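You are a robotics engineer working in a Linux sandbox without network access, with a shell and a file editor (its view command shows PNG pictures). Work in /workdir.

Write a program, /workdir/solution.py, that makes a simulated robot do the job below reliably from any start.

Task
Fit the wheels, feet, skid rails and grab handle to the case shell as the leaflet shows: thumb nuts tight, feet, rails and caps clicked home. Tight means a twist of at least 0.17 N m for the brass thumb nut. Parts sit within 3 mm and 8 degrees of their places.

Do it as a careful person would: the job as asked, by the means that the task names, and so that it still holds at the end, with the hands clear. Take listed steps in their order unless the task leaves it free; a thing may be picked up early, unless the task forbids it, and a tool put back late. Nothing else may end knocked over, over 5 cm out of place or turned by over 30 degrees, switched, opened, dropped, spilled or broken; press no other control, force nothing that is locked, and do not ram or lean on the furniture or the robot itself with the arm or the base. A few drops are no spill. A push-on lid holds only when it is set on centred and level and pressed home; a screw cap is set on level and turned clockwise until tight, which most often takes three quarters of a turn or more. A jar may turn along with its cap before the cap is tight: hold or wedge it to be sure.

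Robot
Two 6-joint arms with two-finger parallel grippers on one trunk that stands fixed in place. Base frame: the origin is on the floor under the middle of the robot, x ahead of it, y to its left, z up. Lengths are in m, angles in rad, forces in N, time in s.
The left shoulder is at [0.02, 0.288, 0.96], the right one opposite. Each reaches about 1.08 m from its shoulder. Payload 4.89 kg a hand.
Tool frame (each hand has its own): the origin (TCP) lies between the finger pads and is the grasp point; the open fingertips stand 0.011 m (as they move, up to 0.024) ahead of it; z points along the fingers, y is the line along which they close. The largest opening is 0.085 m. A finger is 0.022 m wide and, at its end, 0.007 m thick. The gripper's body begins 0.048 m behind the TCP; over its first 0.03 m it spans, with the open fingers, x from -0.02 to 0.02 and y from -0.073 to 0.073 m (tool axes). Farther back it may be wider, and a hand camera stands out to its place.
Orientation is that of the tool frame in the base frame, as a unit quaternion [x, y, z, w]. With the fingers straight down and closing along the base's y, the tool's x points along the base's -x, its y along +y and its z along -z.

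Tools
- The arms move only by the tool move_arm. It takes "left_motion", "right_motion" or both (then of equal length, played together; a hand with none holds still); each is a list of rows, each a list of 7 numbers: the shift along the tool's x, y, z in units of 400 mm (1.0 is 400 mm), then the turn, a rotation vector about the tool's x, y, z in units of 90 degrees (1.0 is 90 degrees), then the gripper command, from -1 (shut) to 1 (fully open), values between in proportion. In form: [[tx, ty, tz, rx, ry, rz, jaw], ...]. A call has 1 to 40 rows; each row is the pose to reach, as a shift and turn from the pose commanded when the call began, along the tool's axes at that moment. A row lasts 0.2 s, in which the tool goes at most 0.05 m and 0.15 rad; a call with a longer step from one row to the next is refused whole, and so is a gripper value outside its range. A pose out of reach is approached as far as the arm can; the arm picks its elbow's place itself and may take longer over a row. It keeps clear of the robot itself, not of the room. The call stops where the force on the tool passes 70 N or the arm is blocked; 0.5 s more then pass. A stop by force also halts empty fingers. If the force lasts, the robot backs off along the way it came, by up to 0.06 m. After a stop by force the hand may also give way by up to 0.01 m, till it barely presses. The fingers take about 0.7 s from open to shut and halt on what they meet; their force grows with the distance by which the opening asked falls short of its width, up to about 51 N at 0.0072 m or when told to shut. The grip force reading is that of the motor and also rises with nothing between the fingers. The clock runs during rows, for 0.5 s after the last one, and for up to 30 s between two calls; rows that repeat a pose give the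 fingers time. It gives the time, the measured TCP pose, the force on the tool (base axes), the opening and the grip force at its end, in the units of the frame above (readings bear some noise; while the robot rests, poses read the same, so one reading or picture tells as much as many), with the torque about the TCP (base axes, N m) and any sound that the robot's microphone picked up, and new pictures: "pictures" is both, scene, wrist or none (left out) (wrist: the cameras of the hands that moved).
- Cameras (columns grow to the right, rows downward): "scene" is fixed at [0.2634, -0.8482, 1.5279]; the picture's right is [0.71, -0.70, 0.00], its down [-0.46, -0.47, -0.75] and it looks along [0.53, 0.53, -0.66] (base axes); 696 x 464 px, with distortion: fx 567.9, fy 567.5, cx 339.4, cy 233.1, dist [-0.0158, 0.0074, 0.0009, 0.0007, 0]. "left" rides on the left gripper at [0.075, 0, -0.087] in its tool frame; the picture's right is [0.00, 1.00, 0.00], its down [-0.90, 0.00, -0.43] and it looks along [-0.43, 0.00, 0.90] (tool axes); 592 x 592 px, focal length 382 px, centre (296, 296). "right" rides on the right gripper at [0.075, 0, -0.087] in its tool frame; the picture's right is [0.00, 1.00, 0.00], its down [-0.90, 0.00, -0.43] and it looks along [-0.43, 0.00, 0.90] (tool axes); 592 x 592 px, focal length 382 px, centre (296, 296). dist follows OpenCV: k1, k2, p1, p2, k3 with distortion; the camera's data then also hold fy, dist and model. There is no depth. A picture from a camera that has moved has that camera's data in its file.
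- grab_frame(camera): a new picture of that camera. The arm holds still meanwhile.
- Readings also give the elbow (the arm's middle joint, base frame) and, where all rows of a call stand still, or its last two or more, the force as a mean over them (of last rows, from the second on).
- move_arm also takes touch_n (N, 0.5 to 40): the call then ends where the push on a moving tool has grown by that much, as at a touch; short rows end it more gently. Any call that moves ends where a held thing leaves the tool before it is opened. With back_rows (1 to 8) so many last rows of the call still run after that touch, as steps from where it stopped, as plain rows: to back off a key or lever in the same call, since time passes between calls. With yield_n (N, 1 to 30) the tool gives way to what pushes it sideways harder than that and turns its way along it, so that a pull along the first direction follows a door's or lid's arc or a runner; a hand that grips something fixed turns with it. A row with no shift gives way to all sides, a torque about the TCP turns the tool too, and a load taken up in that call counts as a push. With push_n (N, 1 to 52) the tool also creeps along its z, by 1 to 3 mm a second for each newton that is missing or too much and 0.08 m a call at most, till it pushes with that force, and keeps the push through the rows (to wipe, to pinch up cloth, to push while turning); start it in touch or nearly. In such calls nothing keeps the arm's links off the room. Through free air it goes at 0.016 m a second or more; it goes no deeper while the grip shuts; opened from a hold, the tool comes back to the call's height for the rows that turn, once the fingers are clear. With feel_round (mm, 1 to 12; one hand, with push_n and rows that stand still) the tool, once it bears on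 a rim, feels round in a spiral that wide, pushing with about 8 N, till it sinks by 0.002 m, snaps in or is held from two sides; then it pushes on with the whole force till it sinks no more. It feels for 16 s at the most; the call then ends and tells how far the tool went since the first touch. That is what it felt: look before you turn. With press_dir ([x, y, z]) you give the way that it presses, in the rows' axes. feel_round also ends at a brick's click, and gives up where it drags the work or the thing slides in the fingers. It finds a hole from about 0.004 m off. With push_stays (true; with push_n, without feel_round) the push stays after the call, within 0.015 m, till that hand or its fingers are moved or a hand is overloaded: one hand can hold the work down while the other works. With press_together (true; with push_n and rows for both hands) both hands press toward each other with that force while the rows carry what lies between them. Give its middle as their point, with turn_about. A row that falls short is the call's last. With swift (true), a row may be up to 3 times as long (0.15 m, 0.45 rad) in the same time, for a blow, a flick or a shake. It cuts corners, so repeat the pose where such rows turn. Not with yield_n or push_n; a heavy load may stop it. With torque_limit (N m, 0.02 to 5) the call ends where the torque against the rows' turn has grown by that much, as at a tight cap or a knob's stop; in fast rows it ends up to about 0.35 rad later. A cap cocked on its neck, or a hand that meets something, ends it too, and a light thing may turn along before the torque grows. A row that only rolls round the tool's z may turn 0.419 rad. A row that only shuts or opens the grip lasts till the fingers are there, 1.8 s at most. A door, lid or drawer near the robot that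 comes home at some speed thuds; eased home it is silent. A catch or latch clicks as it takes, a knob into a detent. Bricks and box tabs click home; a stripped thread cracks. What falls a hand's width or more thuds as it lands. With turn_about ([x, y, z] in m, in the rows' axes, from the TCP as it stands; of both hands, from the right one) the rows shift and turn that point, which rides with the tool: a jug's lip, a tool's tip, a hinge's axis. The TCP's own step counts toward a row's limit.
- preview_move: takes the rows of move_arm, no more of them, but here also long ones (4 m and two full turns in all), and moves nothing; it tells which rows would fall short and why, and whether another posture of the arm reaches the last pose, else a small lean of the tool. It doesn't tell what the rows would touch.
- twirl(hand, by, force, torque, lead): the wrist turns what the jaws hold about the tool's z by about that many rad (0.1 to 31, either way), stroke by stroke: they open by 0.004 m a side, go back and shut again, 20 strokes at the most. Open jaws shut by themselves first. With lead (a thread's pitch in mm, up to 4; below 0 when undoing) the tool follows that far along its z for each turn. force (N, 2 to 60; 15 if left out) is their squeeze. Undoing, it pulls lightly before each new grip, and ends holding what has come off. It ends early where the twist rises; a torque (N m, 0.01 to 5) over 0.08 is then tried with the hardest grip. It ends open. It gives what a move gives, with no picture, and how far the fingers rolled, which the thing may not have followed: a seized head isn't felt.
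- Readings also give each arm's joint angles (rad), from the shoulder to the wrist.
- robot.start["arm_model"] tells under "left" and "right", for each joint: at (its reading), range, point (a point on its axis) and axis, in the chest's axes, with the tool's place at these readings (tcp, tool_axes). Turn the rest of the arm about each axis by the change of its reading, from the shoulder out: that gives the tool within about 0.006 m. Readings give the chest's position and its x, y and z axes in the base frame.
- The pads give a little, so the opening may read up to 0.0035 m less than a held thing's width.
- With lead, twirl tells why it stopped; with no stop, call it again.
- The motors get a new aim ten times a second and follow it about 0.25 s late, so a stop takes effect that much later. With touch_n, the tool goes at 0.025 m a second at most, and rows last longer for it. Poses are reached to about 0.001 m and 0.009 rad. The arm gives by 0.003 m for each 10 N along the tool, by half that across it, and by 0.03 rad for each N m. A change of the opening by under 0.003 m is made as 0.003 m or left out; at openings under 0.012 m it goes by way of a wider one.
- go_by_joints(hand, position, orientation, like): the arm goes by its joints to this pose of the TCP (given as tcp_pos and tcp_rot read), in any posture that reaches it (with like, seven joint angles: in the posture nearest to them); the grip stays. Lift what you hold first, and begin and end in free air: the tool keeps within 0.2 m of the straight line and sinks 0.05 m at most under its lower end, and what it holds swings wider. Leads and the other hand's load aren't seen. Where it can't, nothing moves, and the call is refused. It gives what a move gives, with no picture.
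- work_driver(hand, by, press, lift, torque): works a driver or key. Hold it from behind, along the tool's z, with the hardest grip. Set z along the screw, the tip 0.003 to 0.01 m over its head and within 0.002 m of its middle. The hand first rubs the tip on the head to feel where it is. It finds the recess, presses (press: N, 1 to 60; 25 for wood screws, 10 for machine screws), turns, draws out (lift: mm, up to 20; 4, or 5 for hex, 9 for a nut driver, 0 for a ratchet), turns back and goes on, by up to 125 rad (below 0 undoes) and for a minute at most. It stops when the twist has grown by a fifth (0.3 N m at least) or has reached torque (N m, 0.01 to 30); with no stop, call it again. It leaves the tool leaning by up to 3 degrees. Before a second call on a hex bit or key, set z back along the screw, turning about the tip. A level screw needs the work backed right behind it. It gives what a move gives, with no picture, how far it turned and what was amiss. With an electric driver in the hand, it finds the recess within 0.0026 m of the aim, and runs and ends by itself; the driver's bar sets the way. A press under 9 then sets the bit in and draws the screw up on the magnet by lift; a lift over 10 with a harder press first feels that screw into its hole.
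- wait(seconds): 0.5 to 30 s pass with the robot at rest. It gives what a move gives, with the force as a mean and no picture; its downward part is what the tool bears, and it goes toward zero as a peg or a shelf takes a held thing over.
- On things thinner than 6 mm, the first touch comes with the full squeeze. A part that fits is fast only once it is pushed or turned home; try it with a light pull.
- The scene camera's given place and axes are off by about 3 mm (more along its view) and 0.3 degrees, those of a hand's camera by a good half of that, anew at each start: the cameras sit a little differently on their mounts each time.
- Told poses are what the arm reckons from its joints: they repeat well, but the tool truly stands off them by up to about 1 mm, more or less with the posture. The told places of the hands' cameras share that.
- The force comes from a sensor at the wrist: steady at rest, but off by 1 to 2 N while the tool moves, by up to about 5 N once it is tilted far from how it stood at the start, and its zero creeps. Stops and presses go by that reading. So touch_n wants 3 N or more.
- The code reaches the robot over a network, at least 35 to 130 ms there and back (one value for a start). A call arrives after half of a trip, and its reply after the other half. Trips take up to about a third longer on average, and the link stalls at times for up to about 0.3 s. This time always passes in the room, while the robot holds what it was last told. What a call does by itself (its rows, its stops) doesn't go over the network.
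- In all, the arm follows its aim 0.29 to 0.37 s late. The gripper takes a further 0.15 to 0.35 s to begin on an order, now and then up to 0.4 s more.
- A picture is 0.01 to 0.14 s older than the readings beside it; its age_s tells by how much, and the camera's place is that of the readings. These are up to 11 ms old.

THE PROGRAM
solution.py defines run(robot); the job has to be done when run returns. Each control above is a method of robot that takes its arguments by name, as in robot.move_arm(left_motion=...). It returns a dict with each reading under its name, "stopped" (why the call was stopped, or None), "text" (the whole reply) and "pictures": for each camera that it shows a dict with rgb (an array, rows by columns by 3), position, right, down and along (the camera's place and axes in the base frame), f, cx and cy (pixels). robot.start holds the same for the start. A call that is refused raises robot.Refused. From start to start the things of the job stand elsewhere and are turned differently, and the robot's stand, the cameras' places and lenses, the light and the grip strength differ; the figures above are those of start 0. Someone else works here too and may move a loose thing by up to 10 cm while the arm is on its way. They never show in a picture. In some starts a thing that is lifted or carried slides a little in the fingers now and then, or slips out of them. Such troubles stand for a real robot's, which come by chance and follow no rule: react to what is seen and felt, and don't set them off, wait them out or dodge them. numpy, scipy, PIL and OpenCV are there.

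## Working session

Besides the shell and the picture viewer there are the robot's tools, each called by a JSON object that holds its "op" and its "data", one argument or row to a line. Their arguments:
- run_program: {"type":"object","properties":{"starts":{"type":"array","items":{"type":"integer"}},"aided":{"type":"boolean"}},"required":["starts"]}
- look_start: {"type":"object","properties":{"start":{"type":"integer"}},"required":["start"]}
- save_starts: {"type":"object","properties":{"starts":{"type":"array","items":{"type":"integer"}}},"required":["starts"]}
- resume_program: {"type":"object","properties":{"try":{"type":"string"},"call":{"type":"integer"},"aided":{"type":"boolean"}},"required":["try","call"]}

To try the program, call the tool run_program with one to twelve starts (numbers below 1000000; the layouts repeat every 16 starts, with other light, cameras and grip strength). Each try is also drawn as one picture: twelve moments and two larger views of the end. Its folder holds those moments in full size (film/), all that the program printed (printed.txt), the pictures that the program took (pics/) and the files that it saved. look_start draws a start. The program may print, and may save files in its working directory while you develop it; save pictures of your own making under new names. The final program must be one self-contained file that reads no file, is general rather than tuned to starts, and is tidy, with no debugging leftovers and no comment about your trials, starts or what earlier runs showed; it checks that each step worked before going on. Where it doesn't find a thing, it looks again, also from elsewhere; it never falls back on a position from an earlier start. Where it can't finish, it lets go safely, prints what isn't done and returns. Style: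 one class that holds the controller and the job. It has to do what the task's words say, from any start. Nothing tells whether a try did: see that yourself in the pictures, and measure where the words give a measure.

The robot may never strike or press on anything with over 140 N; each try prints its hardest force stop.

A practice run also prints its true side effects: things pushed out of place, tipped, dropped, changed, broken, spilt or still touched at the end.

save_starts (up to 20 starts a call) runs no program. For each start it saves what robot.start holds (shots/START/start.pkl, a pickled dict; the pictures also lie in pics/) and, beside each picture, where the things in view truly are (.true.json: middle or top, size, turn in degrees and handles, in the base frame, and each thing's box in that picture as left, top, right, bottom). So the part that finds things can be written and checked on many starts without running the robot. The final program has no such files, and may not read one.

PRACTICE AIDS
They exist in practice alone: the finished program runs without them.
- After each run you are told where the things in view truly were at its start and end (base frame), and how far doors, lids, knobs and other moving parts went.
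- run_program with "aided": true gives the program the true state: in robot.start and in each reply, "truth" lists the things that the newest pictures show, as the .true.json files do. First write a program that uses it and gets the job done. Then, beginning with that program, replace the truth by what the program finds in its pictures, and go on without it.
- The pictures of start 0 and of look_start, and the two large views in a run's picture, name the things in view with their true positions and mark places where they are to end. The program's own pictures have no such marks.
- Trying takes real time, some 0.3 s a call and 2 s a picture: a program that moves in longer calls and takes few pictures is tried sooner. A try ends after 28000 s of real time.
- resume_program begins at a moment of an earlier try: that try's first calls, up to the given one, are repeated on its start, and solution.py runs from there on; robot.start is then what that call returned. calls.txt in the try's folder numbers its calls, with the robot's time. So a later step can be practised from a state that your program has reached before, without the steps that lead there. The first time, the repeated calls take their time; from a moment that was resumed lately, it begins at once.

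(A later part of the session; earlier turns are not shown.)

```bash
cd /workdir && cat src/e_plan.py src/f_job.py
```

```text
# ---------------------------------------------------------------- planning grasps

TAKE_GAP, RELEASE_GAP = 6 * MM, 3 * MM
SEARCH = [(0, 0), *ring(0.9, 0, sides=6)[[0, 3, 1, 4, 2, 5], :2], *ring(1.7, 0, sides=8)[:, :2]]
MARGINS = ((1, np.inf), (2, 0.3), (4, 0.1))
WRIST_BALL = np.vstack([ring(60 * math.cos(a), -60 * math.sin(a), sides=8) for a in (0, 0.6, 1.2)]) * MM
SIGHTS = unit(np.array([(0.7, 0, -1), (0, 0.6, -1), (0, -0.6, -1)]))
CLEAR_SIGHT = unit(np.array([-0.17, 0, 1]))


def upright_tool(position, yaw=0.0, lean=0.0):
    """Fingers down; a lean swings them away from the camera."""
    return frame(position, turn(EZ * yaw) @ DOWN @ turn(-EY * lean))


def hand_points(opening, shut_to=None):
    """Points of the fingers and of the rest of the hand; the fingertips as far ahead as at the narrower opening."""
    fingers, others = gripper_points(round(min(opening, FULL_OPENING) / MM))
    return fingers + EZ * (fingertip(shut_to or opening) - fingertip(opening)), others


def releasing_points(width):
    fingers, others = hand_points(width + 2 * RELEASE_GAP)
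    return np.vstack([fingers, hand_points(width)[0]]), others


def room(heights):
    """The map of heights, widened by each margin."""
    return [grown(heights, reach) for reach, _ in MARGINS]


def effort(hand, poses, headroom=40 * MM):
    """How awkward each tool pose is for the arm: infinite where it is out of reach or its fingers don't close level."""
    cost = np.full(poses.shape[:-2], np.inf)
    level = (np.abs(poses[..., 2, 1]) < 0.07) & (poses[..., 2, 2] < -0.5)
    poses = poses[level]
    joints = arm_posture(hand, poses)[0]
    strain = (2 * np.arccos(np.minimum(-poses[:, 2, 2], 1)) ** 2 + 0.5 * np.maximum(-poses[:, 2, 0], 0)
              + np.maximum(0.6 - joints[:, 2], 0) + 0.01 * joints[:, 5] ** 2)
    cost[level] = np.where(reachable(hand, poses) & reachable(hand, shifted(poses, EZ * headroom)), strain, np.inf)
    return cost


def placed_points(hand, poses, points):
    """Points that ride with the tool, and points on the wrist, for each tool pose."""
    wrist = arm_posture(hand, poses)[1][:, :, None] + WRIST_BALL
    return np.concatenate([points @ poses[:, :3, :3].transpose(0, 2, 1) + poses[:, None, :3, 3],
                           np.nan_to_num(wrist.reshape(len(poses), -1, 3))], axis=1)


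def crowding(hand, poses, points, maps):
    """How near the hand comes to things at each tool pose: infinite where it would touch them."""
    fingers, others = points
    where = placed_points(hand, poses, np.vstack([fingers, others]))
    where[:, :len(fingers), 2] -= 1 * MM
    where[:, len(fingers):, 2] -= 4 * MM
    index, cost = cells(where), np.zeros(len(poses))
    for heights, (_, price) in zip(maps, MARGINS):
        cost += np.where((heights[index] > where[..., 2]).any(1), price, 0)
    return cost


def best_hold(hand, pinch, ends, bound=np.inf):
    """The cheapest way to hold a thing that suits every end of a move. An end gives the poses that the thing may have
    there, the hand's points and the maps. Gives the cost and, for each end, the thing's pose and the tool's."""
    tools = [poses[None] @ pinch.holds[:, None] for poses, _, _ in ends]
    efforts = [effort(hand, poses) for poses in tools]
    least = pinch.costs + sum(costs.min(1) for costs in efforts)
    best = None
    for hold in np.argsort(least):
        if least[hold] >= bound:
            break
        total, picks = pinch.costs[hold], []
        for (poses, points, maps), options, costs in zip(ends, tools, efforts):
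            usable = np.flatnonzero(total + costs[hold] < bound)
            if not len(usable):
                total = np.inf
                break
            costs = costs[hold, usable] + crowding(hand, options[hold, usable], points, maps)
            total += costs.min()
            picks.append((poses[usable[costs.argmin()]], options[hold, usable[costs.argmin()]]))
        if total < bound:
            bound, best = total, picks
    return (bound, best) if best else (np.inf, None)


def level_axes(tool):
    """Level axes with y along the line on which the fingers close."""
    across = unit(tool[:3, 1] * (1, 1, 0))
    return np.c_[np.cross(across, EZ), across, EZ]


def stretch(hand, points):
    """How far points lie from an arm's base, seen from above."""
    return np.linalg.norm(points[..., :2] - (ARM_BASE * MIRROR[hand])[:2], axis=-1)


def nearest_hand(point):
    return min(HANDS, key=lambda hand: stretch(hand, point))


def level_poses(places, yaws):
    poses = np.tile(np.eye(4), (*np.shape(yaws), 1, 1))
    poses[..., 0, 0] = poses[..., 1, 1] = np.cos(yaws)
    poses[..., 1, 0], poses[..., 0, 1] = np.sin(yaws), -np.sin(yaws)
    poses[..., :2, 3], poses[..., 2, 3] = places, TABLE
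    return poses


def heading(pose):
    return math.atan2(pose[1, 0], pose[0, 0])


def shell_gaps(poses, points):
    """For each pose of the shell, how far the nearest of some points lies outside its outline."""
    local = np.abs((points[:, :2] - poses[..., None, :2, 3]) @ poses[..., :2, :2])
    return np.linalg.norm(np.maximum(local - np.array([150, 82]) * MM, 0), axis=-1).min(-1) - 20 * MM


def seat_effort(hand, shells, sort, seat):
    """For each pose of the shell, how awkward it is for a hand to seat a part."""
    across = math.pi / 2 * (sort is not HANDLE)
    leans = [0] if sort in (NUT, CAP) else [-30, -15, 0, 15, 30]
    tools = np.array([upright_tool(seat[:3, 3] + EZ * 40 * MM, across + yaw, lean * DEGREE)
                      for yaw in (0, math.pi) for lean in leans])
    return effort(hand, shells[:, None] @ tools, 60 * MM).min(1)


# ---------------------------------------------------------------- the controller and the job

ON_TABLE = np.array([1, 1, 0, 0, 0, 0.5])
PARKED = {'left': upright_tool((0.45, 0.55, 1.05)), 'right': upright_tool((0.45, -0.55, 1.05))}
LOOKOUTS = {'right': [(0.69, -0.08, -45, 0), (0.76, -0.08, 40, 10), (0.69, -0.33, 45, 0), (0.8, -0.33, -35, 12),
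                      (0.69, -0.6, -45, 0), (0.78, -0.6, 35, 10)],
            'left': [(0.69, 0.16, -45, 0), (0.78, 0.1, 40, 12), (0.69, 0.42, 45, 0), (0.79, 0.38, -35, 12)]}


class CaseFitter:
    class Setback(Exception):
        """A step didn't go as planned."""

    def __init__(self, robot):
        self.robot = robot
        self.tool, self.opening, self.jaw = {}, {}, dict.fromkeys(HANDS, 1.0)
        self.mount_error = dict.fromkeys(HANDS, np.eye(4))
        self.gain, self.surveys, self.calibrated = {}, 0, False
        self.shell = self.held = self.table = self.leaflet = self.berth = None
        self.loose, self.racks, self.fitted = [], [], []
        self.note(robot.start)

    # ------------------------------------------------------------ moving

    def note(self, reply):
        self.reply = reply
        for hand in HANDS:
            self.tool[hand] = frame(reply[hand + '_tcp_pos'], Rotation.from_quat(reply[hand + '_tcp_rot']).as_matrix())
            self.opening[hand] = reply[hand + '_opening']
        return reply

    def follow(self, hand, poses, pictures='none', **options):
        """Moves the tool through poses. Gives the reason if it is stopped on the way."""
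        poses = list(poses)
        while poses:
            back, previous, rows = inverse(self.tool[hand]), self.tool[hand], []
            while poses and len(rows) < 40 and np.linalg.norm(turn_vector((back @ previous)[:3, :3])) < 1.5:
                previous, *further = line(previous, poses[0])
                if not further:
                    poses.pop(0)
                step = back @ previous
                rows.append([*step[:3, 3] / 0.4, *turn_vector(step[:3, :3]) / (math.pi / 2), self.jaw[hand]])
            self.note(self.robot.move_arm(**{hand + '_motion': np.array(rows).tolist()},
                                          pictures='none' if poses else pictures, **options))
            if self.reply['stopped']:
                return self.reply['stopped']
        return None

    def move(self, hand, poses, **options):
        """Moves through free air."""
        reason = self.follow(hand, poses, **options)
        if reason:
            raise self.Setback(f'the {hand} hand was stopped: {reason}')

    def set_opening(self, hand, opening):
        """Sets the opening that the next rows ask for."""
        self.jaw[hand] = min(2 * opening / FULL_OPENING - 1, 1.0)

    def open_to(self, hand, opening):
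        self.set_opening(hand, opening)
        self.follow(hand, [self.tool[hand]])

    def rise(self, hand, height):
        self.move(hand, [within_reach(hand, pose)
                         for pose in line(self.tool[hand], shifted(self.tool[hand], EZ * height), 12 * MM)])

    def route(self, hand, goal):
        """A way up, across and down to a tool pose, as low as the things on the table allow."""
        heights = np.maximum(grown(self.heights(), 8), TABLE + 60 * MM) + 14 * MM
        points = np.vstack([*hand_points(self.opening[hand]), *hand_points((self.jaw[hand] + 1) / 2 * FULL_OPENING)])[::3]
        if self.held:
            points = np.vstack([points, apply(self.held.hold, self.held.sort.body.points[::5])])
        for height in max(self.tool[hand][2, 3], goal[2, 3]) + np.arange(15) * 0.02:
            up, down = ([within_reach(hand, pose) for pose in line(end, shifted(end, EZ * (height - end[2, 3])), 0.03)]
                        for end in (self.tool[hand], goal))
            first, last = arm_posture(hand, np.array([up[-1], down[-1]]))[0]
            count = 3 * math.ceil(max(np.linalg.norm(up[-1][:3, 3] - down[-1][:3, 3]) / 0.04,
                                      np.abs(last - first).max() / 0.11, 0.5))
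            across = [tool_pose(hand, joints) for joints in np.linspace(first, last, count + 1)]
            where = placed_points(hand, np.array(across), points)
            if (where[..., 2] > heights[cells(where)]).all():
                return up + [up[-1]] + across[3::3] + down[::-1] + [goal]
        raise self.Setback(f'no free way for the {hand} hand')

    def way_to(self, hand, goal):
        """Sends the other hand aside and gives this hand's route."""
        other = HANDS[hand == 'left']
        if np.linalg.norm(self.tool[other][:3, 3] - PARKED[other][:3, 3]) > 0.02:
            self.move(other, self.route(other, PARKED[other]))
        return self.route(hand, goal)

    def look(self, hand, poses=()):
        """Moves through the poses, comes to rest and gives the hand camera's view."""
        poses = list(poses) or [self.tool[hand]]
        self.move(hand, poses + poses[-1:] * 2, pictures='wrist')
        picture = self.reply['pictures'][hand]
        view = Record(hand=hand, pose=camera_pose(picture) @ self.mount_error[hand], f=picture['f'],
                      centre=np.array([picture['cx'], picture['cy']]) - 0.5, rgb=picture['rgb'],
                      image=GAMMA[picture['rgb']], tool=self.tool[hand],
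                      gripper=gripper_body(max(round(self.opening[hand] / MM), 0)))
        if self.gain:
            self.label(view)
        return view

    def look_at(self, hand, point, near, distance, sight=-EZ):
        """Looks at a point as nearly along a line of sight as the arm can, in a posture like that of a tool pose."""
        options, slants = [], []
        for yaw, lean in lattice((-180, -45), (165, 45), 15) * DEGREE:
            axes = upright_tool((0, 0, 0), yaw, lean)[:3, :3]
            options.append(frame(point - axes @ (distance * CLEAR_SIGHT + CAMERA), axes))
            slants.append(math.acos(min(sight @ axes @ CLEAR_SIGHT, 1)))
        options = np.array(options)
        change = np.abs(arm_posture(hand, options)[0] - arm_posture(hand, near)[0]).sum(1)
        costs = np.where(reachable(hand, options), 2 * np.array(slants) + 0.3 * change, np.inf)
        costs += crowding(hand, options, hand_points(FULL_OPENING), room(self.heights() + 10 * MM))
        if not np.isfinite(costs.min()):
            raise self.Setback('no place to look from')
        return self.look(hand, self.way_to(hand, options[costs.argmin()]))

    # ------------------------------------------------------------ what is where

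    def things(self):
        """Every known thing that isn't held, the fitted ones at their seats."""
        assembly = [self.shell, *self.fitted] if self.shell else []
        for part in assembly[1:]:
            part.pose = self.shell.pose @ part.seat
        return [thing for thing in [*assembly, *self.racks, *self.loose] if thing is not self.held]

    def heights(self, without=()):
        """The map of how high things stand."""
        if self.shell is None:
            return np.full(MAP_SHAPE, TABLE + 0.15, np.float32)
        heights = TABLE + self.leaflet
        for thing in self.things():
            if not any(thing is other for other in without):
                stamp(heights, thing.sort.body, thing.pose)
        return heights

    def screens(self, thing):
        """The bodies that may hide a thing."""
        screens = [(other.sort.body, other.pose, 0.4 * MM) for other in self.things() if other is not thing]
        if self.held and self.held is not thing:
            screens.append((self.held.sort.body, self.tool[self.held.hand] @ self.held.hold, MM))
        return screens

    def label(self, view):
        view.labels = colour_labels(view.rgb, self.gain[view.hand])
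        view.labels[grown(silhouette(view, view.gripper, view.tool), 4) > 0] = UNSEEN

    def balance(self, views):
        """Takes each camera's colour cast from the table."""
        for hand in HANDS:
            colours = np.vstack([from_above(view, view.rgb[:340], TABLE)[150:330:3, 150:720:3].reshape(-1, 3)
                                 for view in views if view.hand == hand]).astype(float)
            plain = colours[(colours.min(1) > 60) & (colours.min(1) > 0.6 * colours.max(1))]
            self.gain[hand] = (TABLE_COLOUR / np.median(plain, axis=0)).astype(np.float32)
        for view in views:
            self.label(view)

    def map_room(self, views):
        """Finds the table's top, and the heights of the leaflet that stands on it."""
        every = range(BLUE, WOOD + 1)
        self.table = largest_patch(grown((colour_share(views, (BLUE, TEAL), every, TABLE) > 0.6).astype(np.uint8), -2))
        paper = largest_patch((colour_share(views, (WHITE, GREY), every, TABLE) > 0.6) & (grown(self.table, -6) > 0))
        behind = np.maximum.accumulate(paper, axis=0)
        self.leaflet = grown(np.minimum(np.cumsum(behind, axis=0) * 2.5 * CELL, 0.3).astype(np.float32), 2)

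    def measure(self, views, thing, *searches, **options):
        """Fits a thing in the views that show most of it, with one search after the other, each a doubt and a spread
        in pixels. Gives its pose and how well it matches."""
        body, screens = thing.sort.body, self.screens(thing)
        shown = [len(visible_edges(view, body, thing.pose, screens)) for view in views]
        views = [views[k] for k in np.argsort(shown)[::-1][:3] if shown[k] >= max(8, 0.3 * max(shown))]
        best, best_match = thing.pose, 0
        for doubt, spread in searches if views else ():
            pose, edges = fit_pose(views, body, thing.pose, doubt, screens, spread=spread, **options)
            match = (edges + colour_match(views, thing.sort, pose, screens)) / 2
            if match > best_match + 0.025:
                best, best_match = pose, match
                self.last_fit = (views, body, pose, screens, edges, 2 * match - edges)  # DEV
        return best, best_match

    def guesses(self, views, sort, resting, area, rise=0):
        """Things of one sort that the views may show resting in one way, each fitted and rated."""
        for guess in likely_poses(views, sort, resting, area):
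            middle = apply(guess, sort.body.middle)
            same_both_ways = len(sort.spins) > 1 and abs(resting[2, 2]) > 0.999 or sort is WHEEL
            for angle in (0,) if same_both_ways else (0, math.pi):
                thing = Record(sort=sort, pose=turned(guess, EZ * angle, middle))
                thing.pose, thing.match = self.measure(views, thing, ((10, 10, rise, 0, 0, 5),
                                                                      3 + (70 + 30 * rise) * sort.body.radius))
                yield thing

    def find(self, views, sorts, area):
        """The missing things of some sorts that the views show within an area, resting as they came."""
        candidates = []
        for sort in sorted(sorts, key=lambda sort: -sort.body.radius):
            for thing in list(self.guesses(views, sort, sort.comes, area)):
                candidates.append(thing)
                if thing.match > 0.7:
                    area = area & ~grown(footprint(sort.body, thing.pose), 2)
        found, taken = [], np.zeros(MAP_SHAPE, np.uint8)
        for thing in sorted(candidates, key=lambda candidate: -candidate.match):
            own = footprint(thing.sort.body, thing.pose)
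            wanted = self.missing(thing.sort) > sum(other.sort is thing.sort for other in found)
            if thing.match > 0.55 and wanted and taken[own > 0].mean() < 0.25:
                found.append(thing)
                taken |= own
        self.candidates = candidates  # DEV
        return found

    def missing(self, sort):
        return sort.count - sum(part.sort is sort for part in self.loose + self.fitted)

    def still_there(self, views, thing):
        pose, thing.match = self.measure(views, thing, (3 * ON_TABLE, 6))
        if thing.match > 0.58:
            thing.pose = pose
        return thing.match > 0.58

    def find_shell(self, views):
        if not (self.shell and self.still_there(views, self.shell)):
            self.shell = None
            shells = self.find(views, [SHELL], self.table)
            if not shells:
                raise self.Setback('the shell is not to be seen')
            self.shell = shells[0]

    def strays(self, views, sort):
        """The middles of patches in a part's colour that no known thing explains, the largest first."""
        unexplained = []
        for view in views:
            labels = view.labels.copy()
            for thing in self.things():
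                if set(sort.colours) & {*thing.sort.colours, *thing.sort.trim} and thing is not self.shell:
                    labels[grown(silhouette(view, thing.sort.body, thing.pose), 2) > 0] = UNSEEN
            unexplained.append(Record(**{**vars(view), 'labels': labels}))
        ground = np.minimum(self.heights([*self.loose, *self.fitted]), TABLE + SHELL_TOP * MM)
        patches = []
        for height in TABLE + np.array([8, 22, 48, 66, 88]) * MM:
            share = colour_share(unexplained, sort.colours, (BLUE, WOOD, TEAL), height)
            zone = self.table & (self.leaflet == 0) & (height > ground) & (height < ground + 55 * MM)
            _, _, sizes, middles = cv2.connectedComponentsWithStats(grown((share > 0.55) & zone, -1))
            patches += [(size[-1], np.r_[middle[::-1] * CELL + MAP_CORNER, height])
                        for size, middle in zip(sizes[1:], middles[1:])]
        points = []
        for _, point in sorted(patches, key=lambda patch: -patch[0]):
            if all(np.linalg.norm((point - other)[:2]) > max(sort.body.radius, 25 * MM) for other in points):
                points.append(point)
        return points

    def identify(self, sort, point):
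        """Looks at a place from several sides. Gives the part of this sort that lies there in any way, or None."""
        hand = nearest_hand(point)
        views = [self.look_at(hand, point, self.tool[hand], 0.17 + 0.8 * sort.body.radius, sight) for sight in SIGHTS]
        area = np.zeros(MAP_SHAPE, np.uint8)
        area[cells(point)] = 1
        area = grown(area, round((25 * MM + sort.body.radius / 2) / CELL))
        levels = np.unique(np.round(np.percentile(self.heights()[area > 0] - TABLE, (15, 50, 85), method='lower'), 2))
        guesses = [thing for resting in sort.rests for level in levels
                   for thing in self.guesses(views, sort, shifted(resting, EZ * level), area, 4)]
        guesses = sorted(guesses, key=lambda thing: -thing.match)[:6]
        for thing in guesses:
            thing.pose, thing.match = self.measure(views, thing, ((2, 2, 2, 0, 0, 1), 4), ((5, 5, 8, 10, 10, 5), 10),
                                                   ((8, 8, 10, 20, 20, 10), 25))
        best = max(guesses, key=lambda thing: thing.match, default=None)
        self.dev('identify', sort.name, point, levels, [(round(t.match, 2), t.pose[2, :3].round(2).tolist()) for t in guesses])  # DEV
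        return best if best and best.match > 0.6 else None

    def search(self, views):
        """Finds missing parts wherever and however they lie."""
        for sort in sorted(STEPS, key=lambda sort: -sort.body.radius):
            for point in self.strays(views, sort)[:self.missing(sort) + 2] if self.missing(sort) else ():
                part = self.identify(sort, point) if self.missing(sort) else None
                if part and all(np.linalg.norm(apply(part.pose, sort.body.middle) - apply(other.pose, sort.body.middle))
                                > 12 * MM for other in self.things() if other.sort is sort):
                    self.loose.append(part)

    def calibrate(self, views):
        """Finds how each camera sits on its mount, so that all views agree on where the things are."""
        things = [self.shell, *self.loose]
        told = [view.pose for view in views]
        doubt = np.r_[np.tile(np.repeat([2 * MM, 0.2 * DEGREE], 3), 2),
                      np.tile(np.repeat([0.25 * MM, 0.04 * DEGREE], 3), len(views)), np.ones(3 * len(things))]
        errors, first_thing = np.zeros(len(doubt)), 12 + 6 * len(views)
        for spread in (5, 4, 3, 2, 1.5, 1.5):
            normal, pull = np.diag(doubt ** -2.0), -errors / doubt ** 2
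            for v, view in enumerate(views):
                camera = twist_map(view.pose[:3, :3], view.pose[:3, 3])
                for t, thing in enumerate(things):
                    rows, offsets, _ = edge_equations(view, thing.sort.body, thing.pose, self.screens(thing), spread)
                    own = twist_map(np.eye(3), thing.pose[:3, 3])[:, [0, 1, 5]]
                    rows = rows @ np.c_[-camera, -camera, own] * (1 if thing is self.shell else 0.5)
                    where = np.r_[6 * HANDS.index(view.hand) + np.arange(6), 12 + 6 * v + np.arange(6),
                                  first_thing + 3 * t + np.arange(3)]
                    normal[np.ix_(where, where)] += rows.T @ rows
                    pull[where] += rows.T @ offsets * (1 if thing is self.shell else 0.5)
            normal[first_thing + 2::3, first_thing + 2::3] += np.eye(len(things)) * 400
            step = np.linalg.solve(normal, pull)
            errors[:first_thing] += step[:first_thing]
            for thing, (x, y, yaw) in zip(things, step[first_thing:].reshape(-1, 3)):
                thing.pose = shifted(turned(thing.pose, EZ * yaw, thing.pose[:3, 3]), (x, y, 0))
            mounts = [frame(error[:3], turn(error[3:])) for error in errors[:first_thing].reshape(-1, 6)]
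            self.mount_error = dict(zip(HANDS, mounts))
            for view, pose, own_error in zip(views, told, mounts[2:]):
                view.pose = pose @ self.mount_error[view.hand] @ own_error
        self.calibrated = True
        self.dev('mount', errors[:12] * 1000, 'per view', errors[12:first_thing].reshape(-1, 6).std(0) * 1000)  # DEV

    def survey(self):
        """Looks over the whole table, from slightly other places each time, and takes stock."""
        views, aside = [], 30 * MM * math.sin(2.4 * self.surveys)
        for hand, lookouts in LOOKOUTS.items():
            self.set_opening(hand, FULL_OPENING)
            for x, y, yaw, lean in lookouts:
                tool = upright_tool((x, y + aside, 1.05), yaw * DEGREE + 10 * aside, lean * DEGREE)
                views.append(self.look(hand, self.way_to(hand, tool)))
        self.surveys += 1
        if not self.gain:
            self.balance(views)
        self.map_room(views)
        self.racks = find_racks(views, self.table & (self.leaflet == 0))
        self.find_shell(views)
        if not self.calibrated:
            self.loose = self.find(views, STEPS, self.table & (self.leaflet == 0))
            self.calibrate(views)
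        self.loose = [part for part in self.loose if self.still_there(views, part)]
        self.dev('missing', [(sort.name, self.missing(sort)) for sort in STEPS if self.missing(sort)])  # DEV
        self.search(views)
        self.dev_things()  # DEV
```

```bash
cd /workdir && cat src/g_job.py; cat build.py devwrap.py
```

```text
    # ------------------------------------------------------------ taking and setting down

    def plan(self, part, start, target, grips, drop=0):
        """The cheapest hand and hold for moving a part between two poses; its cost is infinite if there is none."""
        sort, others = part.sort, self.heights([part, *self.fitted] if part is self.shell else [part])
        around = self.heights() if part is self.shell else others.copy()
        stamp(around, sort.body, start)
        at_start, at_target, best = room(around), room(others), Record(cost=np.inf)
        for pinch in grips:
            ends = [(start @ np.array(sort.spins), hand_points(pinch.width + 2 * TAKE_GAP, pinch.width), at_start),
                    (shifted(target, EZ * drop * MM) @ np.array(sort.spins), releasing_points(pinch.width), at_target)]
            for hand in HANDS:
                cost, picks = best_hold(hand, pinch, ends, best.cost)
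                if picks:
                    best = Record(cost=cost, part=part, hand=hand, width=pinch.width, start=picks[0][0],
                                  take=picks[0][1], target=shifted(picks[1][0], -EZ * drop * MM))
        return best

    def plan_seating(self, part, start):
        sort = part.sort
        return min((self.plan(part, start, self.shell.pose @ seat, sort.grips[:1], sort.drop)
                    for seat in self.free_seats(sort)), key=lambda plan: plan.cost)

    def free_seats(self, sort):
        return [seat for seat in sort.seats if not any(
            part.sort is sort and np.linalg.norm((part.seat - seat)[:3, 3]) < 10 * MM for part in self.fitted)]

    def places(self, part, hands, keep_out=0):
        """Spot by spot, the best first, the poses in which a part could lie free on the table."""
        free = self.table & (self.heights([part]) < TABLE + MM) & (keep_out == 0)
        space = cv2.distanceTransform(free, cv2.DIST_L2, 5) * CELL
        spots = np.argwhere(space[::8, ::8] > 30 * MM) * 8 * CELL + MAP_CORNER
        costs = (10 * sum(np.maximum(stretch(hand, spots) - 0.78, 0) for hand in hands)
                 + 15 * np.maximum(60 * MM + part.sort.body.radius - space[cells(spots)], 0)
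                 + np.linalg.norm(spots - part.pose[:2, 3], axis=1))
        for _ in range(min(8, len(spots))):
            spot = spots[costs.argmin()]
            costs[np.linalg.norm(spots - spot, axis=1) < 60 * MM] += 100
            poses = [shifted(spin(yaw * DEGREE) @ resting, (*spot, 0)) for resting in part.sort.rests
                     for yaw in (range(0, 360, 45) if turns_matter(part.sort, resting) else [0])]
            yield [pose for pose in poses if space[cells(apply(pose, part.sort.body.vertices))].min() > 14 * MM]

    def take(self, plan):
        """Looks at a part from close by, grips it and measures how it sits in the fingers."""
        part, hand, width, body = plan.part, plan.hand, plan.width, plan.part.sort.body
        part.pose = plan.start
        self.set_opening(hand, width + 2 * TAKE_GAP)
        view = self.look_at(hand, apply(part.pose, body.middle), plan.take, 0.17 + 0.8 * body.radius)
        pose, match = self.measure([view], part, (3 * ON_TABLE, 8), (10 * ON_TABLE, 25))
        self.dev_fit('seen', part, pose, match)  # DEV
        if match < 0.55:
            raise self.Setback(f'the {part.sort.name} is not where it was')
        grasp = pose @ inverse(part.pose) @ plan.take
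        part.pose = pose
        self.move(hand, self.way_to(hand, shifted(grasp, EZ * 30 * MM)))
        if self.follow(hand, line(self.tool[hand], grasp, 4 * MM), touch_n=6):
            raise self.Setback(f'the fingers met something beside the {part.sort.name}')
        self.set_opening(hand, 0)
        view = self.look(hand)
        pose, match = self.measure([view], part, ((0.7, 2, 0.4, 0.5, 0.5, 2), 8), ((4, 4, 1, 1, 1, 4), 25),
                                   axes=level_axes(grasp))
        self.dev_fit('gripped', part, pose, match)  # DEV
        if abs(self.opening[hand] - width) > 5 * MM or match < 0.45:
            raise self.Setback(f'the fingers missed the {part.sort.name}')
        if part is self.shell:
            pose = part.pose
        part.pose, part.hand, part.width, part.hold = pose, hand, width, inverse(view.tool) @ pose
        self.held, self.loose = part, [other for other in self.loose if other is not part]

    def check_hold(self, view):
        """Measures anew how the held part sits in the fingers."""
        part = self.held
        part.pose = view.tool @ part.hold
        pose, match = self.measure([view], part, ((0.4, 0.4, 0.3, 0.4, 0.6, 0.4), 4), ((1, 0.5, 4, 0.5, 2, 0.5), 12),
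                                   ((3, 0.5, 6, 0.5, 5, 0.5), 30), axes=level_axes(view.tool),
                                   centre=apply(view.tool, EZ * 15 * MM))
        self.dev_fit('in hand', part, pose, match)  # DEV
        part.hold = inverse(view.tool) @ pose

    def check_shell(self, view, focus=(0, 0, 0)):
        """Measures the shell anew, most exactly at a point given in its frame."""
        shell = self.shell
        pose, match = self.measure([view], shell, (2 * ON_TABLE, 6), (10 * ON_TABLE, 30))
        self.dev_fit('shell', shell, pose, match)  # DEV
        if match < 0.68:
            raise self.Setback('the shell is not where it was')
        pose = fit_pose([view], SHELL.body, pose, (1, 1, 1, 0.1, 0.1, 0.3), self.screens(shell), spread=2.5)[0]
        level = spin(heading(pose))
        shell.pose = shifted(level, (*(apply(pose, focus) - apply(level, focus))[:2], TABLE))
        self.dev('   6dof', (apply(shell.pose, focus) - apply(self.last_fit[2], focus)) * 1000, (pose[2, 3] - TABLE) * 1000) if match else 0  # DEV

    def over(self, seat, height, offset=(0, 0)):
        """The tool pose that holds the part some mm over its seat."""
        return shifted(self.shell.pose @ seat, np.array([*offset, height]) * MM) @ inverse(self.held.hold)

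    def line_up(self, seat, way):
        """Measures the held part and the shell at the end of a way."""
        view = self.look(self.held.hand, way)
        self.check_hold(view)
        self.check_shell(view, seat[:3, 3] + EZ * self.held.sort.entry * MM)

    def feel_down(self, goal, force=6):
        hand = self.held.hand
        return self.follow(hand, line(self.tool[hand], goal, 3 * MM), touch_n=force)

    def insert(self, seat):
        """Lets the held part down onto its seat, trying round about where it stays on top of a peg."""
        hand, sort = self.held.hand, self.held.sort
        self.line_up(seat, self.way_to(hand, within_reach(hand, self.over(seat, sort.entry + 40))))
        for offset in SEARCH:
            self.feel_down(self.over(seat, sort.entry + 9, offset))
            self.line_up(seat, ())
            for height in (4.5, 2):
                self.feel_down(self.over(seat, sort.entry + height, offset))
            self.dev('off', self.misfit(seat) * 1000)  # DEV
            self.feel_down(self.over(seat, sort.drop or -2, offset))
            self.dev('down', sort.name, self.reply['stopped'], self.misfit(seat) * 1000)  # DEV
            if self.misfit(seat)[2] < sort.slack * MM:
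                return
        raise self.Setback(f'the {sort.name} does not go on')

    def misfit(self, seat):
        """Where the held part is, seen from its seat."""
        return (self.tool[self.held.hand] @ self.held.hold)[:3, 3] - (self.shell.pose @ seat)[:3, 3]

    def let_go(self):
        """Opens the fingers a little and lifts them clear."""
        part, self.held = self.held, None
        self.open_to(part.hand, part.width + 2 * RELEASE_GAP)
        self.rise(part.hand, 60 * MM)

    def set_down(self, pose):
        """Sets the held part down on the table."""
        part = self.held
        above = within_reach(part.hand, shifted(pose, EZ * 30 * MM) @ inverse(part.hold))
        self.check_hold(self.look(part.hand, self.way_to(part.hand, above)))
        self.feel_down(shifted(pose, EZ * 5 * MM) @ inverse(part.hold))
        self.feel_down(shifted(pose, -EZ * 1.5 * MM) @ inverse(part.hold), 3)
        gap = (self.tool[part.hand] @ part.hold)[2, 3] - pose[2, 3]
        self.dev('set down', part.sort.name, pose[:3, 3], pose[2, :3], gap * 1000)  # DEV
        self.let_go()
        part.pose = pose
        self.loose.append(part)

    def put_away(self):
        """Sets the held part down wherever there is room."""
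        part = self.held
        pinch = Record(holds=inverse(part.hold)[None], costs=np.zeros(1))
        maps = room(self.heights())
        for poses in filter(None, self.places(part, [part.hand])):
            options = np.vstack([pose @ np.array(part.sort.spins) for pose in poses])
            picks = best_hold(part.hand, pinch, [(options, releasing_points(part.width), maps)])[1]
            if picks:
                return self.set_down(picks[0][0])
        raise self.Setback(f'no room for the {part.sort.name}')

    def shift(self, plan):
        self.take(plan)
        self.set_down(plan.target)

    def restage(self, part):
        """Moves a part to where, and turns it so that, a hand can take it to its seat. Tells whether it could."""
        seat = self.shell.pose @ self.free_seats(part.sort)[0]
        for poses in self.places(part, {nearest_hand(part.pose[:3, 3]), nearest_hand(seat[:3, 3])}):
            best, bound = None, np.inf
            for pose in poses:
                first = self.plan(part, part.pose, pose, part.sort.grips)
                cost = first.cost + (self.plan_seating(part, pose).cost if first.cost < bound else 0)
                if cost < bound:
                    best, bound = first, cost
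            if best:
                self.dev('restage', part.sort.name, best.hand, best.cost, bound)  # DEV
                self.shift(best)
                return True
        return False

    def clear_away(self, part, keep_out=0):
        """Moves a part to a roomy place. Tells whether it could."""
        for poses in self.places(part, [nearest_hand(part.pose[:3, 3])], keep_out):
            plans = [self.plan(part, part.pose, pose, part.sort.grips) for pose in poses]
            best = min(plans, key=lambda plan: plan.cost, default=Record(cost=np.inf))
            if np.isfinite(best.cost):
                self.dev('clear away', part.sort.name, best.hand, best.cost)  # DEV
                self.shift(best)
                return True
        return False

    # ------------------------------------------------------------ bringing the shell within reach

    def berths(self):
        """The places for the shell from which the arms can do the rest of the job, the best first, each with the
        parts that lie in the way there."""
        start = self.shell.pose
        steps = np.vstack([np.zeros(3), lattice((-22, -26, -18), (4, 22, 18), 2) * (0.01, 0.01, 5 * DEGREE)])
        goals = level_poses(start[:2, 3] + steps[:, :2], heading(start) + steps[:, 2])
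        costs = 3 * np.linalg.norm(steps[:, :2], axis=1) + 0.6 * np.abs(steps[:, 2]) + 0.8 * steps.any(1)
        corners = goals[:, None, :3, 3] + rectangle(-163, 163, -95, 95, 0) * MM @ goals[:, :3, :3].transpose(0, 2, 1)
        costs[(self.table[cells(corners)] == 0).any(1) & steps.any(1)] = np.inf
        for sort in (NUT, *STEPS[:3], *STEPS[5:]):
            parts = [part.pose[:3, 3] for part in self.loose if part.sort is sort]
            for seat in self.free_seats(sort):
                live = np.isfinite(costs)
                costs[live] += np.min([seat_effort(hand, goals[live], sort, seat)
                                       + 3 * (sum(stretch(hand, part) > 1 for part in parts) / max(len(parts), 1))
                                       for hand in HANDS], axis=0)
        live = np.isfinite(costs)
        steps, goals, costs = steps[live], goals[live], costs[live]
        shares = np.linspace(1 / 8, 1, 8)[:, None]
        ways = level_poses(start[:2, 3] + shares[..., None] * steps[:, :2], heading(start) + shares * steps[:, 2])
        margins = (8 * MM + 14 * MM * shares) * steps.any(1)
        obstacles = [np.argwhere((self.leaflet > 0)[::4, ::4] & (self.leaflet < 0.03)[::4, ::4]) * 4 * CELL + MAP_CORNER]
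        obstacles += [outline(thing.sort.body, thing.pose) for thing in self.racks + self.loose]
        hits = np.array([(shell_gaps(ways, points) < np.minimum(margins, shell_gaps(start, points) - MM)).any(0)
                         if len(points) else np.zeros(len(goals), bool) for points in obstacles])
        fixed = 1 + len(self.racks)
        costs += np.where(hits[:fixed].any(0), np.inf, 2 * hits[fixed:].sum(0))
        return [Record(pose=goals[k], cost=costs[k], moves=steps[k].any(),
                       blockers=[part for part, hit in zip(self.loose, hits[fixed:, k]) if hit])
                for k in np.argsort(costs)[:40] if np.isfinite(costs[k])]

    def slide_shell(self, plan):
        """Slides the shell by a fitted housing."""
        shell = self.shell
        self.take(plan)
        way = [pose @ inverse(shell.hold) for pose in line(shell.pose, plan.target, 6 * MM, 0.025)]
        self.follow(plan.hand, way, touch_n=15)
        self.dev('slid', self.reply['stopped'])  # DEV
        shell.pose = self.tool[plan.hand] @ shell.hold
        shell.pose = level_poses(shell.pose[:2, 3], heading(shell.pose))
        self.let_go()
        self.check_shell(self.look_at(plan.hand, apply(shell.pose, SHELL.body.middle), self.tool[plan.hand], 0.33))

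    def bring_shell(self):
        """Takes one step toward having the shell within reach: clears a part out of its way or slides it."""
        grips = [pinch for pinch in SHELL.grips
                 if any(np.linalg.norm(pinch.point - part.seat[:3, 3]) < 30 * MM for part in self.fitted)]
        for berth in self.berths():
            self.dev('berth', berth.pose[:2, 3], math.degrees(heading(berth.pose)), berth.cost, [part.sort.name for part in berth.blockers])  # DEV
            if not berth.moves:
                self.berth = self.shell.pose
                return
            plan = self.plan(self.shell, self.shell.pose, berth.pose, grips)
            if np.isfinite(plan.cost):
                if not berth.blockers:
                    return self.slide_shell(plan)
                swept = sum(footprint(SHELL.body, pose) for pose in line(self.shell.pose, berth.pose))
                if any(self.clear_away(part, grown(swept, 20)) for part in berth.blockers):
                    return
        raise self.Setback('no place for the shell')

    def shell_in_reach(self):
        corners = SHELL.body.vertices
        return self.berth is not None and np.abs(apply(self.berth, corners) - apply(self.shell.pose, corners)).max() < 0.01

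    # ------------------------------------------------------------ the job

    def check_seated(self, part):
        """Looks whether a part sits at its seat."""
        view = self.look(part.hand)
        self.check_shell(view, part.seat[:3, 3])
        self.things()
        pose, match = self.measure([view], part, ((1, 1, 1, 1, 1, 1), 5), ((1, 1, 6, 2, 2, 1), 20))
        self.dev_fit('fitted', part, pose, match)  # DEV

    def fit(self, plan):
        """Takes a part to its seat and makes it fast."""
        part, seat = plan.part, inverse(self.shell.pose) @ plan.target
        self.dev('plan', part.sort.name, plan.hand, plan.cost, 'lean', math.degrees(math.acos(min(-plan.take[2, 2], 1))))  # DEV
        self.take(plan)
        self.insert(seat)
        part.seat = seat
        if part.sort is NUT:
            self.screw_on(part)
        elif part.sort in (FOOT, RAIL, CAP):
            self.press_home(part)
        self.fitted.append(part)
        self.let_go()
        self.check_seated(part)
        self.dev_save(part.sort.name)  # DEV

    def advance(self, sort):
        """Does the next thing that brings a part of this sort to its seat."""
        parts = [part for part in self.loose if part.sort is sort]
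        if not parts:
            raise self.Setback(f'no {sort.name} is to be seen')
        if sort is HOUSING or self.shell_in_reach():
            plan = min((self.plan_seating(part, part.pose) for part in parts), key=lambda plan: plan.cost)
            if np.isfinite(plan.cost):
                return self.fit(plan)
        if self.fitted and not self.shell_in_reach():
            return self.bring_shell()
        if not any(map(self.restage, parts)):
            raise self.Setback(f'no way to bring the {sort.name} to its seat')

    def free_hands(self):
        """Puts down what is held, or opens the fingers where they hold nothing, and lifts the hands clear."""
        part = self.held
        if part and part is not self.shell and abs(self.opening[part.hand] - part.width) < 5 * MM:
            self.rise(part.hand, 40 * MM)
            self.put_away()
        self.held = None
        for hand in HANDS:
            if self.tool[hand][2, 3] < TABLE + 0.18:
                if self.jaw[hand] == -1:
                    self.open_to(hand, self.opening[hand] + 2 * RELEASE_GAP)
                self.rise(hand, TABLE + 0.18 - self.tool[hand][2, 3])

    def work(self):
        setbacks, surveyed = 0, False
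        for sort in STEPS:
            while self.free_seats(sort):
                try:
                    if surveyed:
                        self.advance(sort)
                    else:
                        self.free_hands()
                        self.survey()
                        surveyed = True
                        self.dev_save('survey')  # DEV
                except self.Setback as setback:
                    print(f'Setback: {setback}')
                    setbacks, surveyed = setbacks + 1, False
                    if setbacks > 4:
                        return

    def screw_on(self, part):
        self.dev_save('nut down')
        self.look(part.hand)
        for k in range(8):
            self.note(self.robot.twirl(hand=part.hand, by=6.3, lead=1, torque=0.26))
            self.dev('twirl', self.reply['stopped'], self.reply[part.hand + '_ft_torque'], self.opening[part.hand], self.misfit(part.seat) * 1000)
            stopped = self.reply['stopped']
            self.set_opening(part.hand, 0.034)
            view = self.look(part.hand)
            part.pose = self.shell.pose @ part.seat
            pose, match = self.measure([view], part, ((0.5, 0.5, 8, 0, 0, 0), 30)); self.dev_fit('nut', part, pose, match)
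            if stopped: break

    def press_home(self, part):
        self.dev_save('press')
        for force in (15, 15, 15):
            self.feel_down(self.over(part.seat, -18), force)
            self.dev('press', self.reply['stopped'], self.reply[part.hand + '_wrist_force'], self.opening[part.hand], self.misfit(part.seat) * 1000)
"""build.py final | build.py [exp.py] [state file]"""
import sys,glob,base64,re
src=''.join(open(f).read() for f in sorted(glob.glob('src/*.py')))
a=sys.argv[1:]
if a==['final']:
    out=''.join(l for l in src.splitlines(True) if not l.rstrip().endswith('# DEV'))
else:
    exp=[x for x in a if x.endswith('.py')]; st=[x for x in a if x.endswith('.z')]
    out=src+open('devwrap.py').read()
    out+='STATE=%r\nFIRST=%d\n'%((base64.b64encode(open(st[0],'rb').read()).decode(),int(re.search(r'_(\d+)\.z',st[0])[1])) if st else ('',0))
    out+=open(exp[0]).read() if exp else 'def run(robot):\n    job = make(robot); t = _time.process_time(); job.work(); print("cpu", _time.process_time() - t)\n'
open('solution.py','w').write(out); compile(out,'s','exec'); print(len(out.splitlines()),'lines')


# ======================================================================== DEV
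import pickle, io, base64, zlib, time as _time, traceback
np.set_printoptions(precision=2, suppress=True, linewidth=170)
_SORTS = {s.name: s for s in (SHELL, KEEPER_RACK, WHEEL_RACK, *STEPS)}
_REFS = {'S' + n: s for n, s in _SORTS.items()}
_REFS.update({f'G{n}{k}': g for n, s in _SORTS.items() for k, g in enumerate(getattr(s, 'grips', []))})
_IDS = {id(v): k for k, v in _REFS.items()}
class _P(pickle.Pickler):
    def persistent_id(self, o): return _IDS.get(id(o))
class _U(pickle.Unpickler):
    def persistent_load(self, n): return _REFS[n]
class Spy:
    def __init__(s, robot):
        s._r = robot; s.start = robot.start; s.Refused = robot.Refused; s.n = 0; s.t = 0; s.truth = None
        s.f = open('calls.pkl', 'wb'); s._save('start', {}, robot.start)
    def _save(s, name, kw, r):
        r = dict(r); r['pictures'] = {h: {k: v for k, v in p.items() if k != 'rgb'} for h, p in (r.get('pictures') or {}).items()}
        pickle.dump((s.n, name, kw, r), s.f); s.f.flush()
    def __getattr__(s, name):
        f = getattr(s._r, name)
        def call(**kw):
            r = f(**kw); s.n += 1; s._save(name, kw, r); s.t = r.get('time', s.t)
            extra = [l for l in r['text'].split('\n') if not l.startswith(('left_', 'right_', 'time', 'chest', 'truth')) and l.strip()]
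            extra = [l[:260] for l in extra if 'picture' not in l[:40] and 'joints allow' not in l and 'changed by as much' not in l]
            if extra: print(f'  [{s.n}] {name}:', ' | '.join(extra))
            return r
        return call
def _dev(self, *a): print(f'[{self.robot.n} {self.robot.t:.0f}s]', *[round(float(x), 3) if isinstance(x, (float, np.floating)) else (x.split(' (')[0] + ' TOUCH' if isinstance(x, str) and 'changed by as much' in x else x) for x in a], flush=True)
def _dev_things(self):
    for th in self.things():
        print(f"    {th.sort.name:12s} {getattr(th, 'match', 0):.2f} up {th.pose[2,2]:5.2f}", (apply(th.pose, th.sort.body.middle) * 1000).round(1), round(math.degrees(math.atan2(th.pose[1, 0], th.pose[0, 0])), 1))
def _dev_fit(self, tag, thing, pose, match):
    d = (apply(pose, thing.sort.body.middle) - apply(thing.pose, thing.sort.body.middle)) * 1000
    if not hasattr(self, 'last_fit') or self.last_fit[2] is not pose: self.dev(tag, thing.sort.name, 'not in view'); return
    views, body, _, screens, e, c = self.last_fit
    self.dev(tag, thing.sort.name, f'e{e:.2f} c{c:.2f}', d, np.degrees(turn_vector(pose[:3, :3] @ thing.pose[:3, :3].T)), f'open {self.opening[views[0].hand]*1000:.1f}' if tag in ('gripped', 'in hand') else '')
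    with open('fits.pkl', 'ab') as f:
        pickle.dump((self.robot.n, tag, thing.sort.name, views[0].hand, project(views[0], apply(pose, body.points[visible_edges(views[0], body, pose, screens)])).astype(np.float32), pose, thing.pose, views[0].pose), f)
def _dev_save(self, tag=''):
    b = io.BytesIO(); _P(b).dump({k: v for k, v in self.__dict__.items() if k not in ('robot', 'reply', 'last_fit', 'candidates', 'views', 'view')})
    open(f'state_{self.robot.n}.z', 'wb').write(zlib.compress(b.getvalue())); self.dev('=====', tag)
CaseFitter.dev, CaseFitter.dev_things, CaseFitter.dev_fit, CaseFitter.dev_save = _dev, _dev_things, _dev_fit, _dev_save
def make(robot):
    job = CaseFitter(Spy(robot))
    if STATE:
        job.survey = lambda: job.__dict__.pop('survey'); job.free_hands = lambda: job.__dict__.pop('free_hands')
        job.__dict__.update(_U(io.BytesIO(zlib.decompress(base64.b64decode(STATE)))).load()); job.note(robot.start); job.robot.n = FIRST
    return job
```

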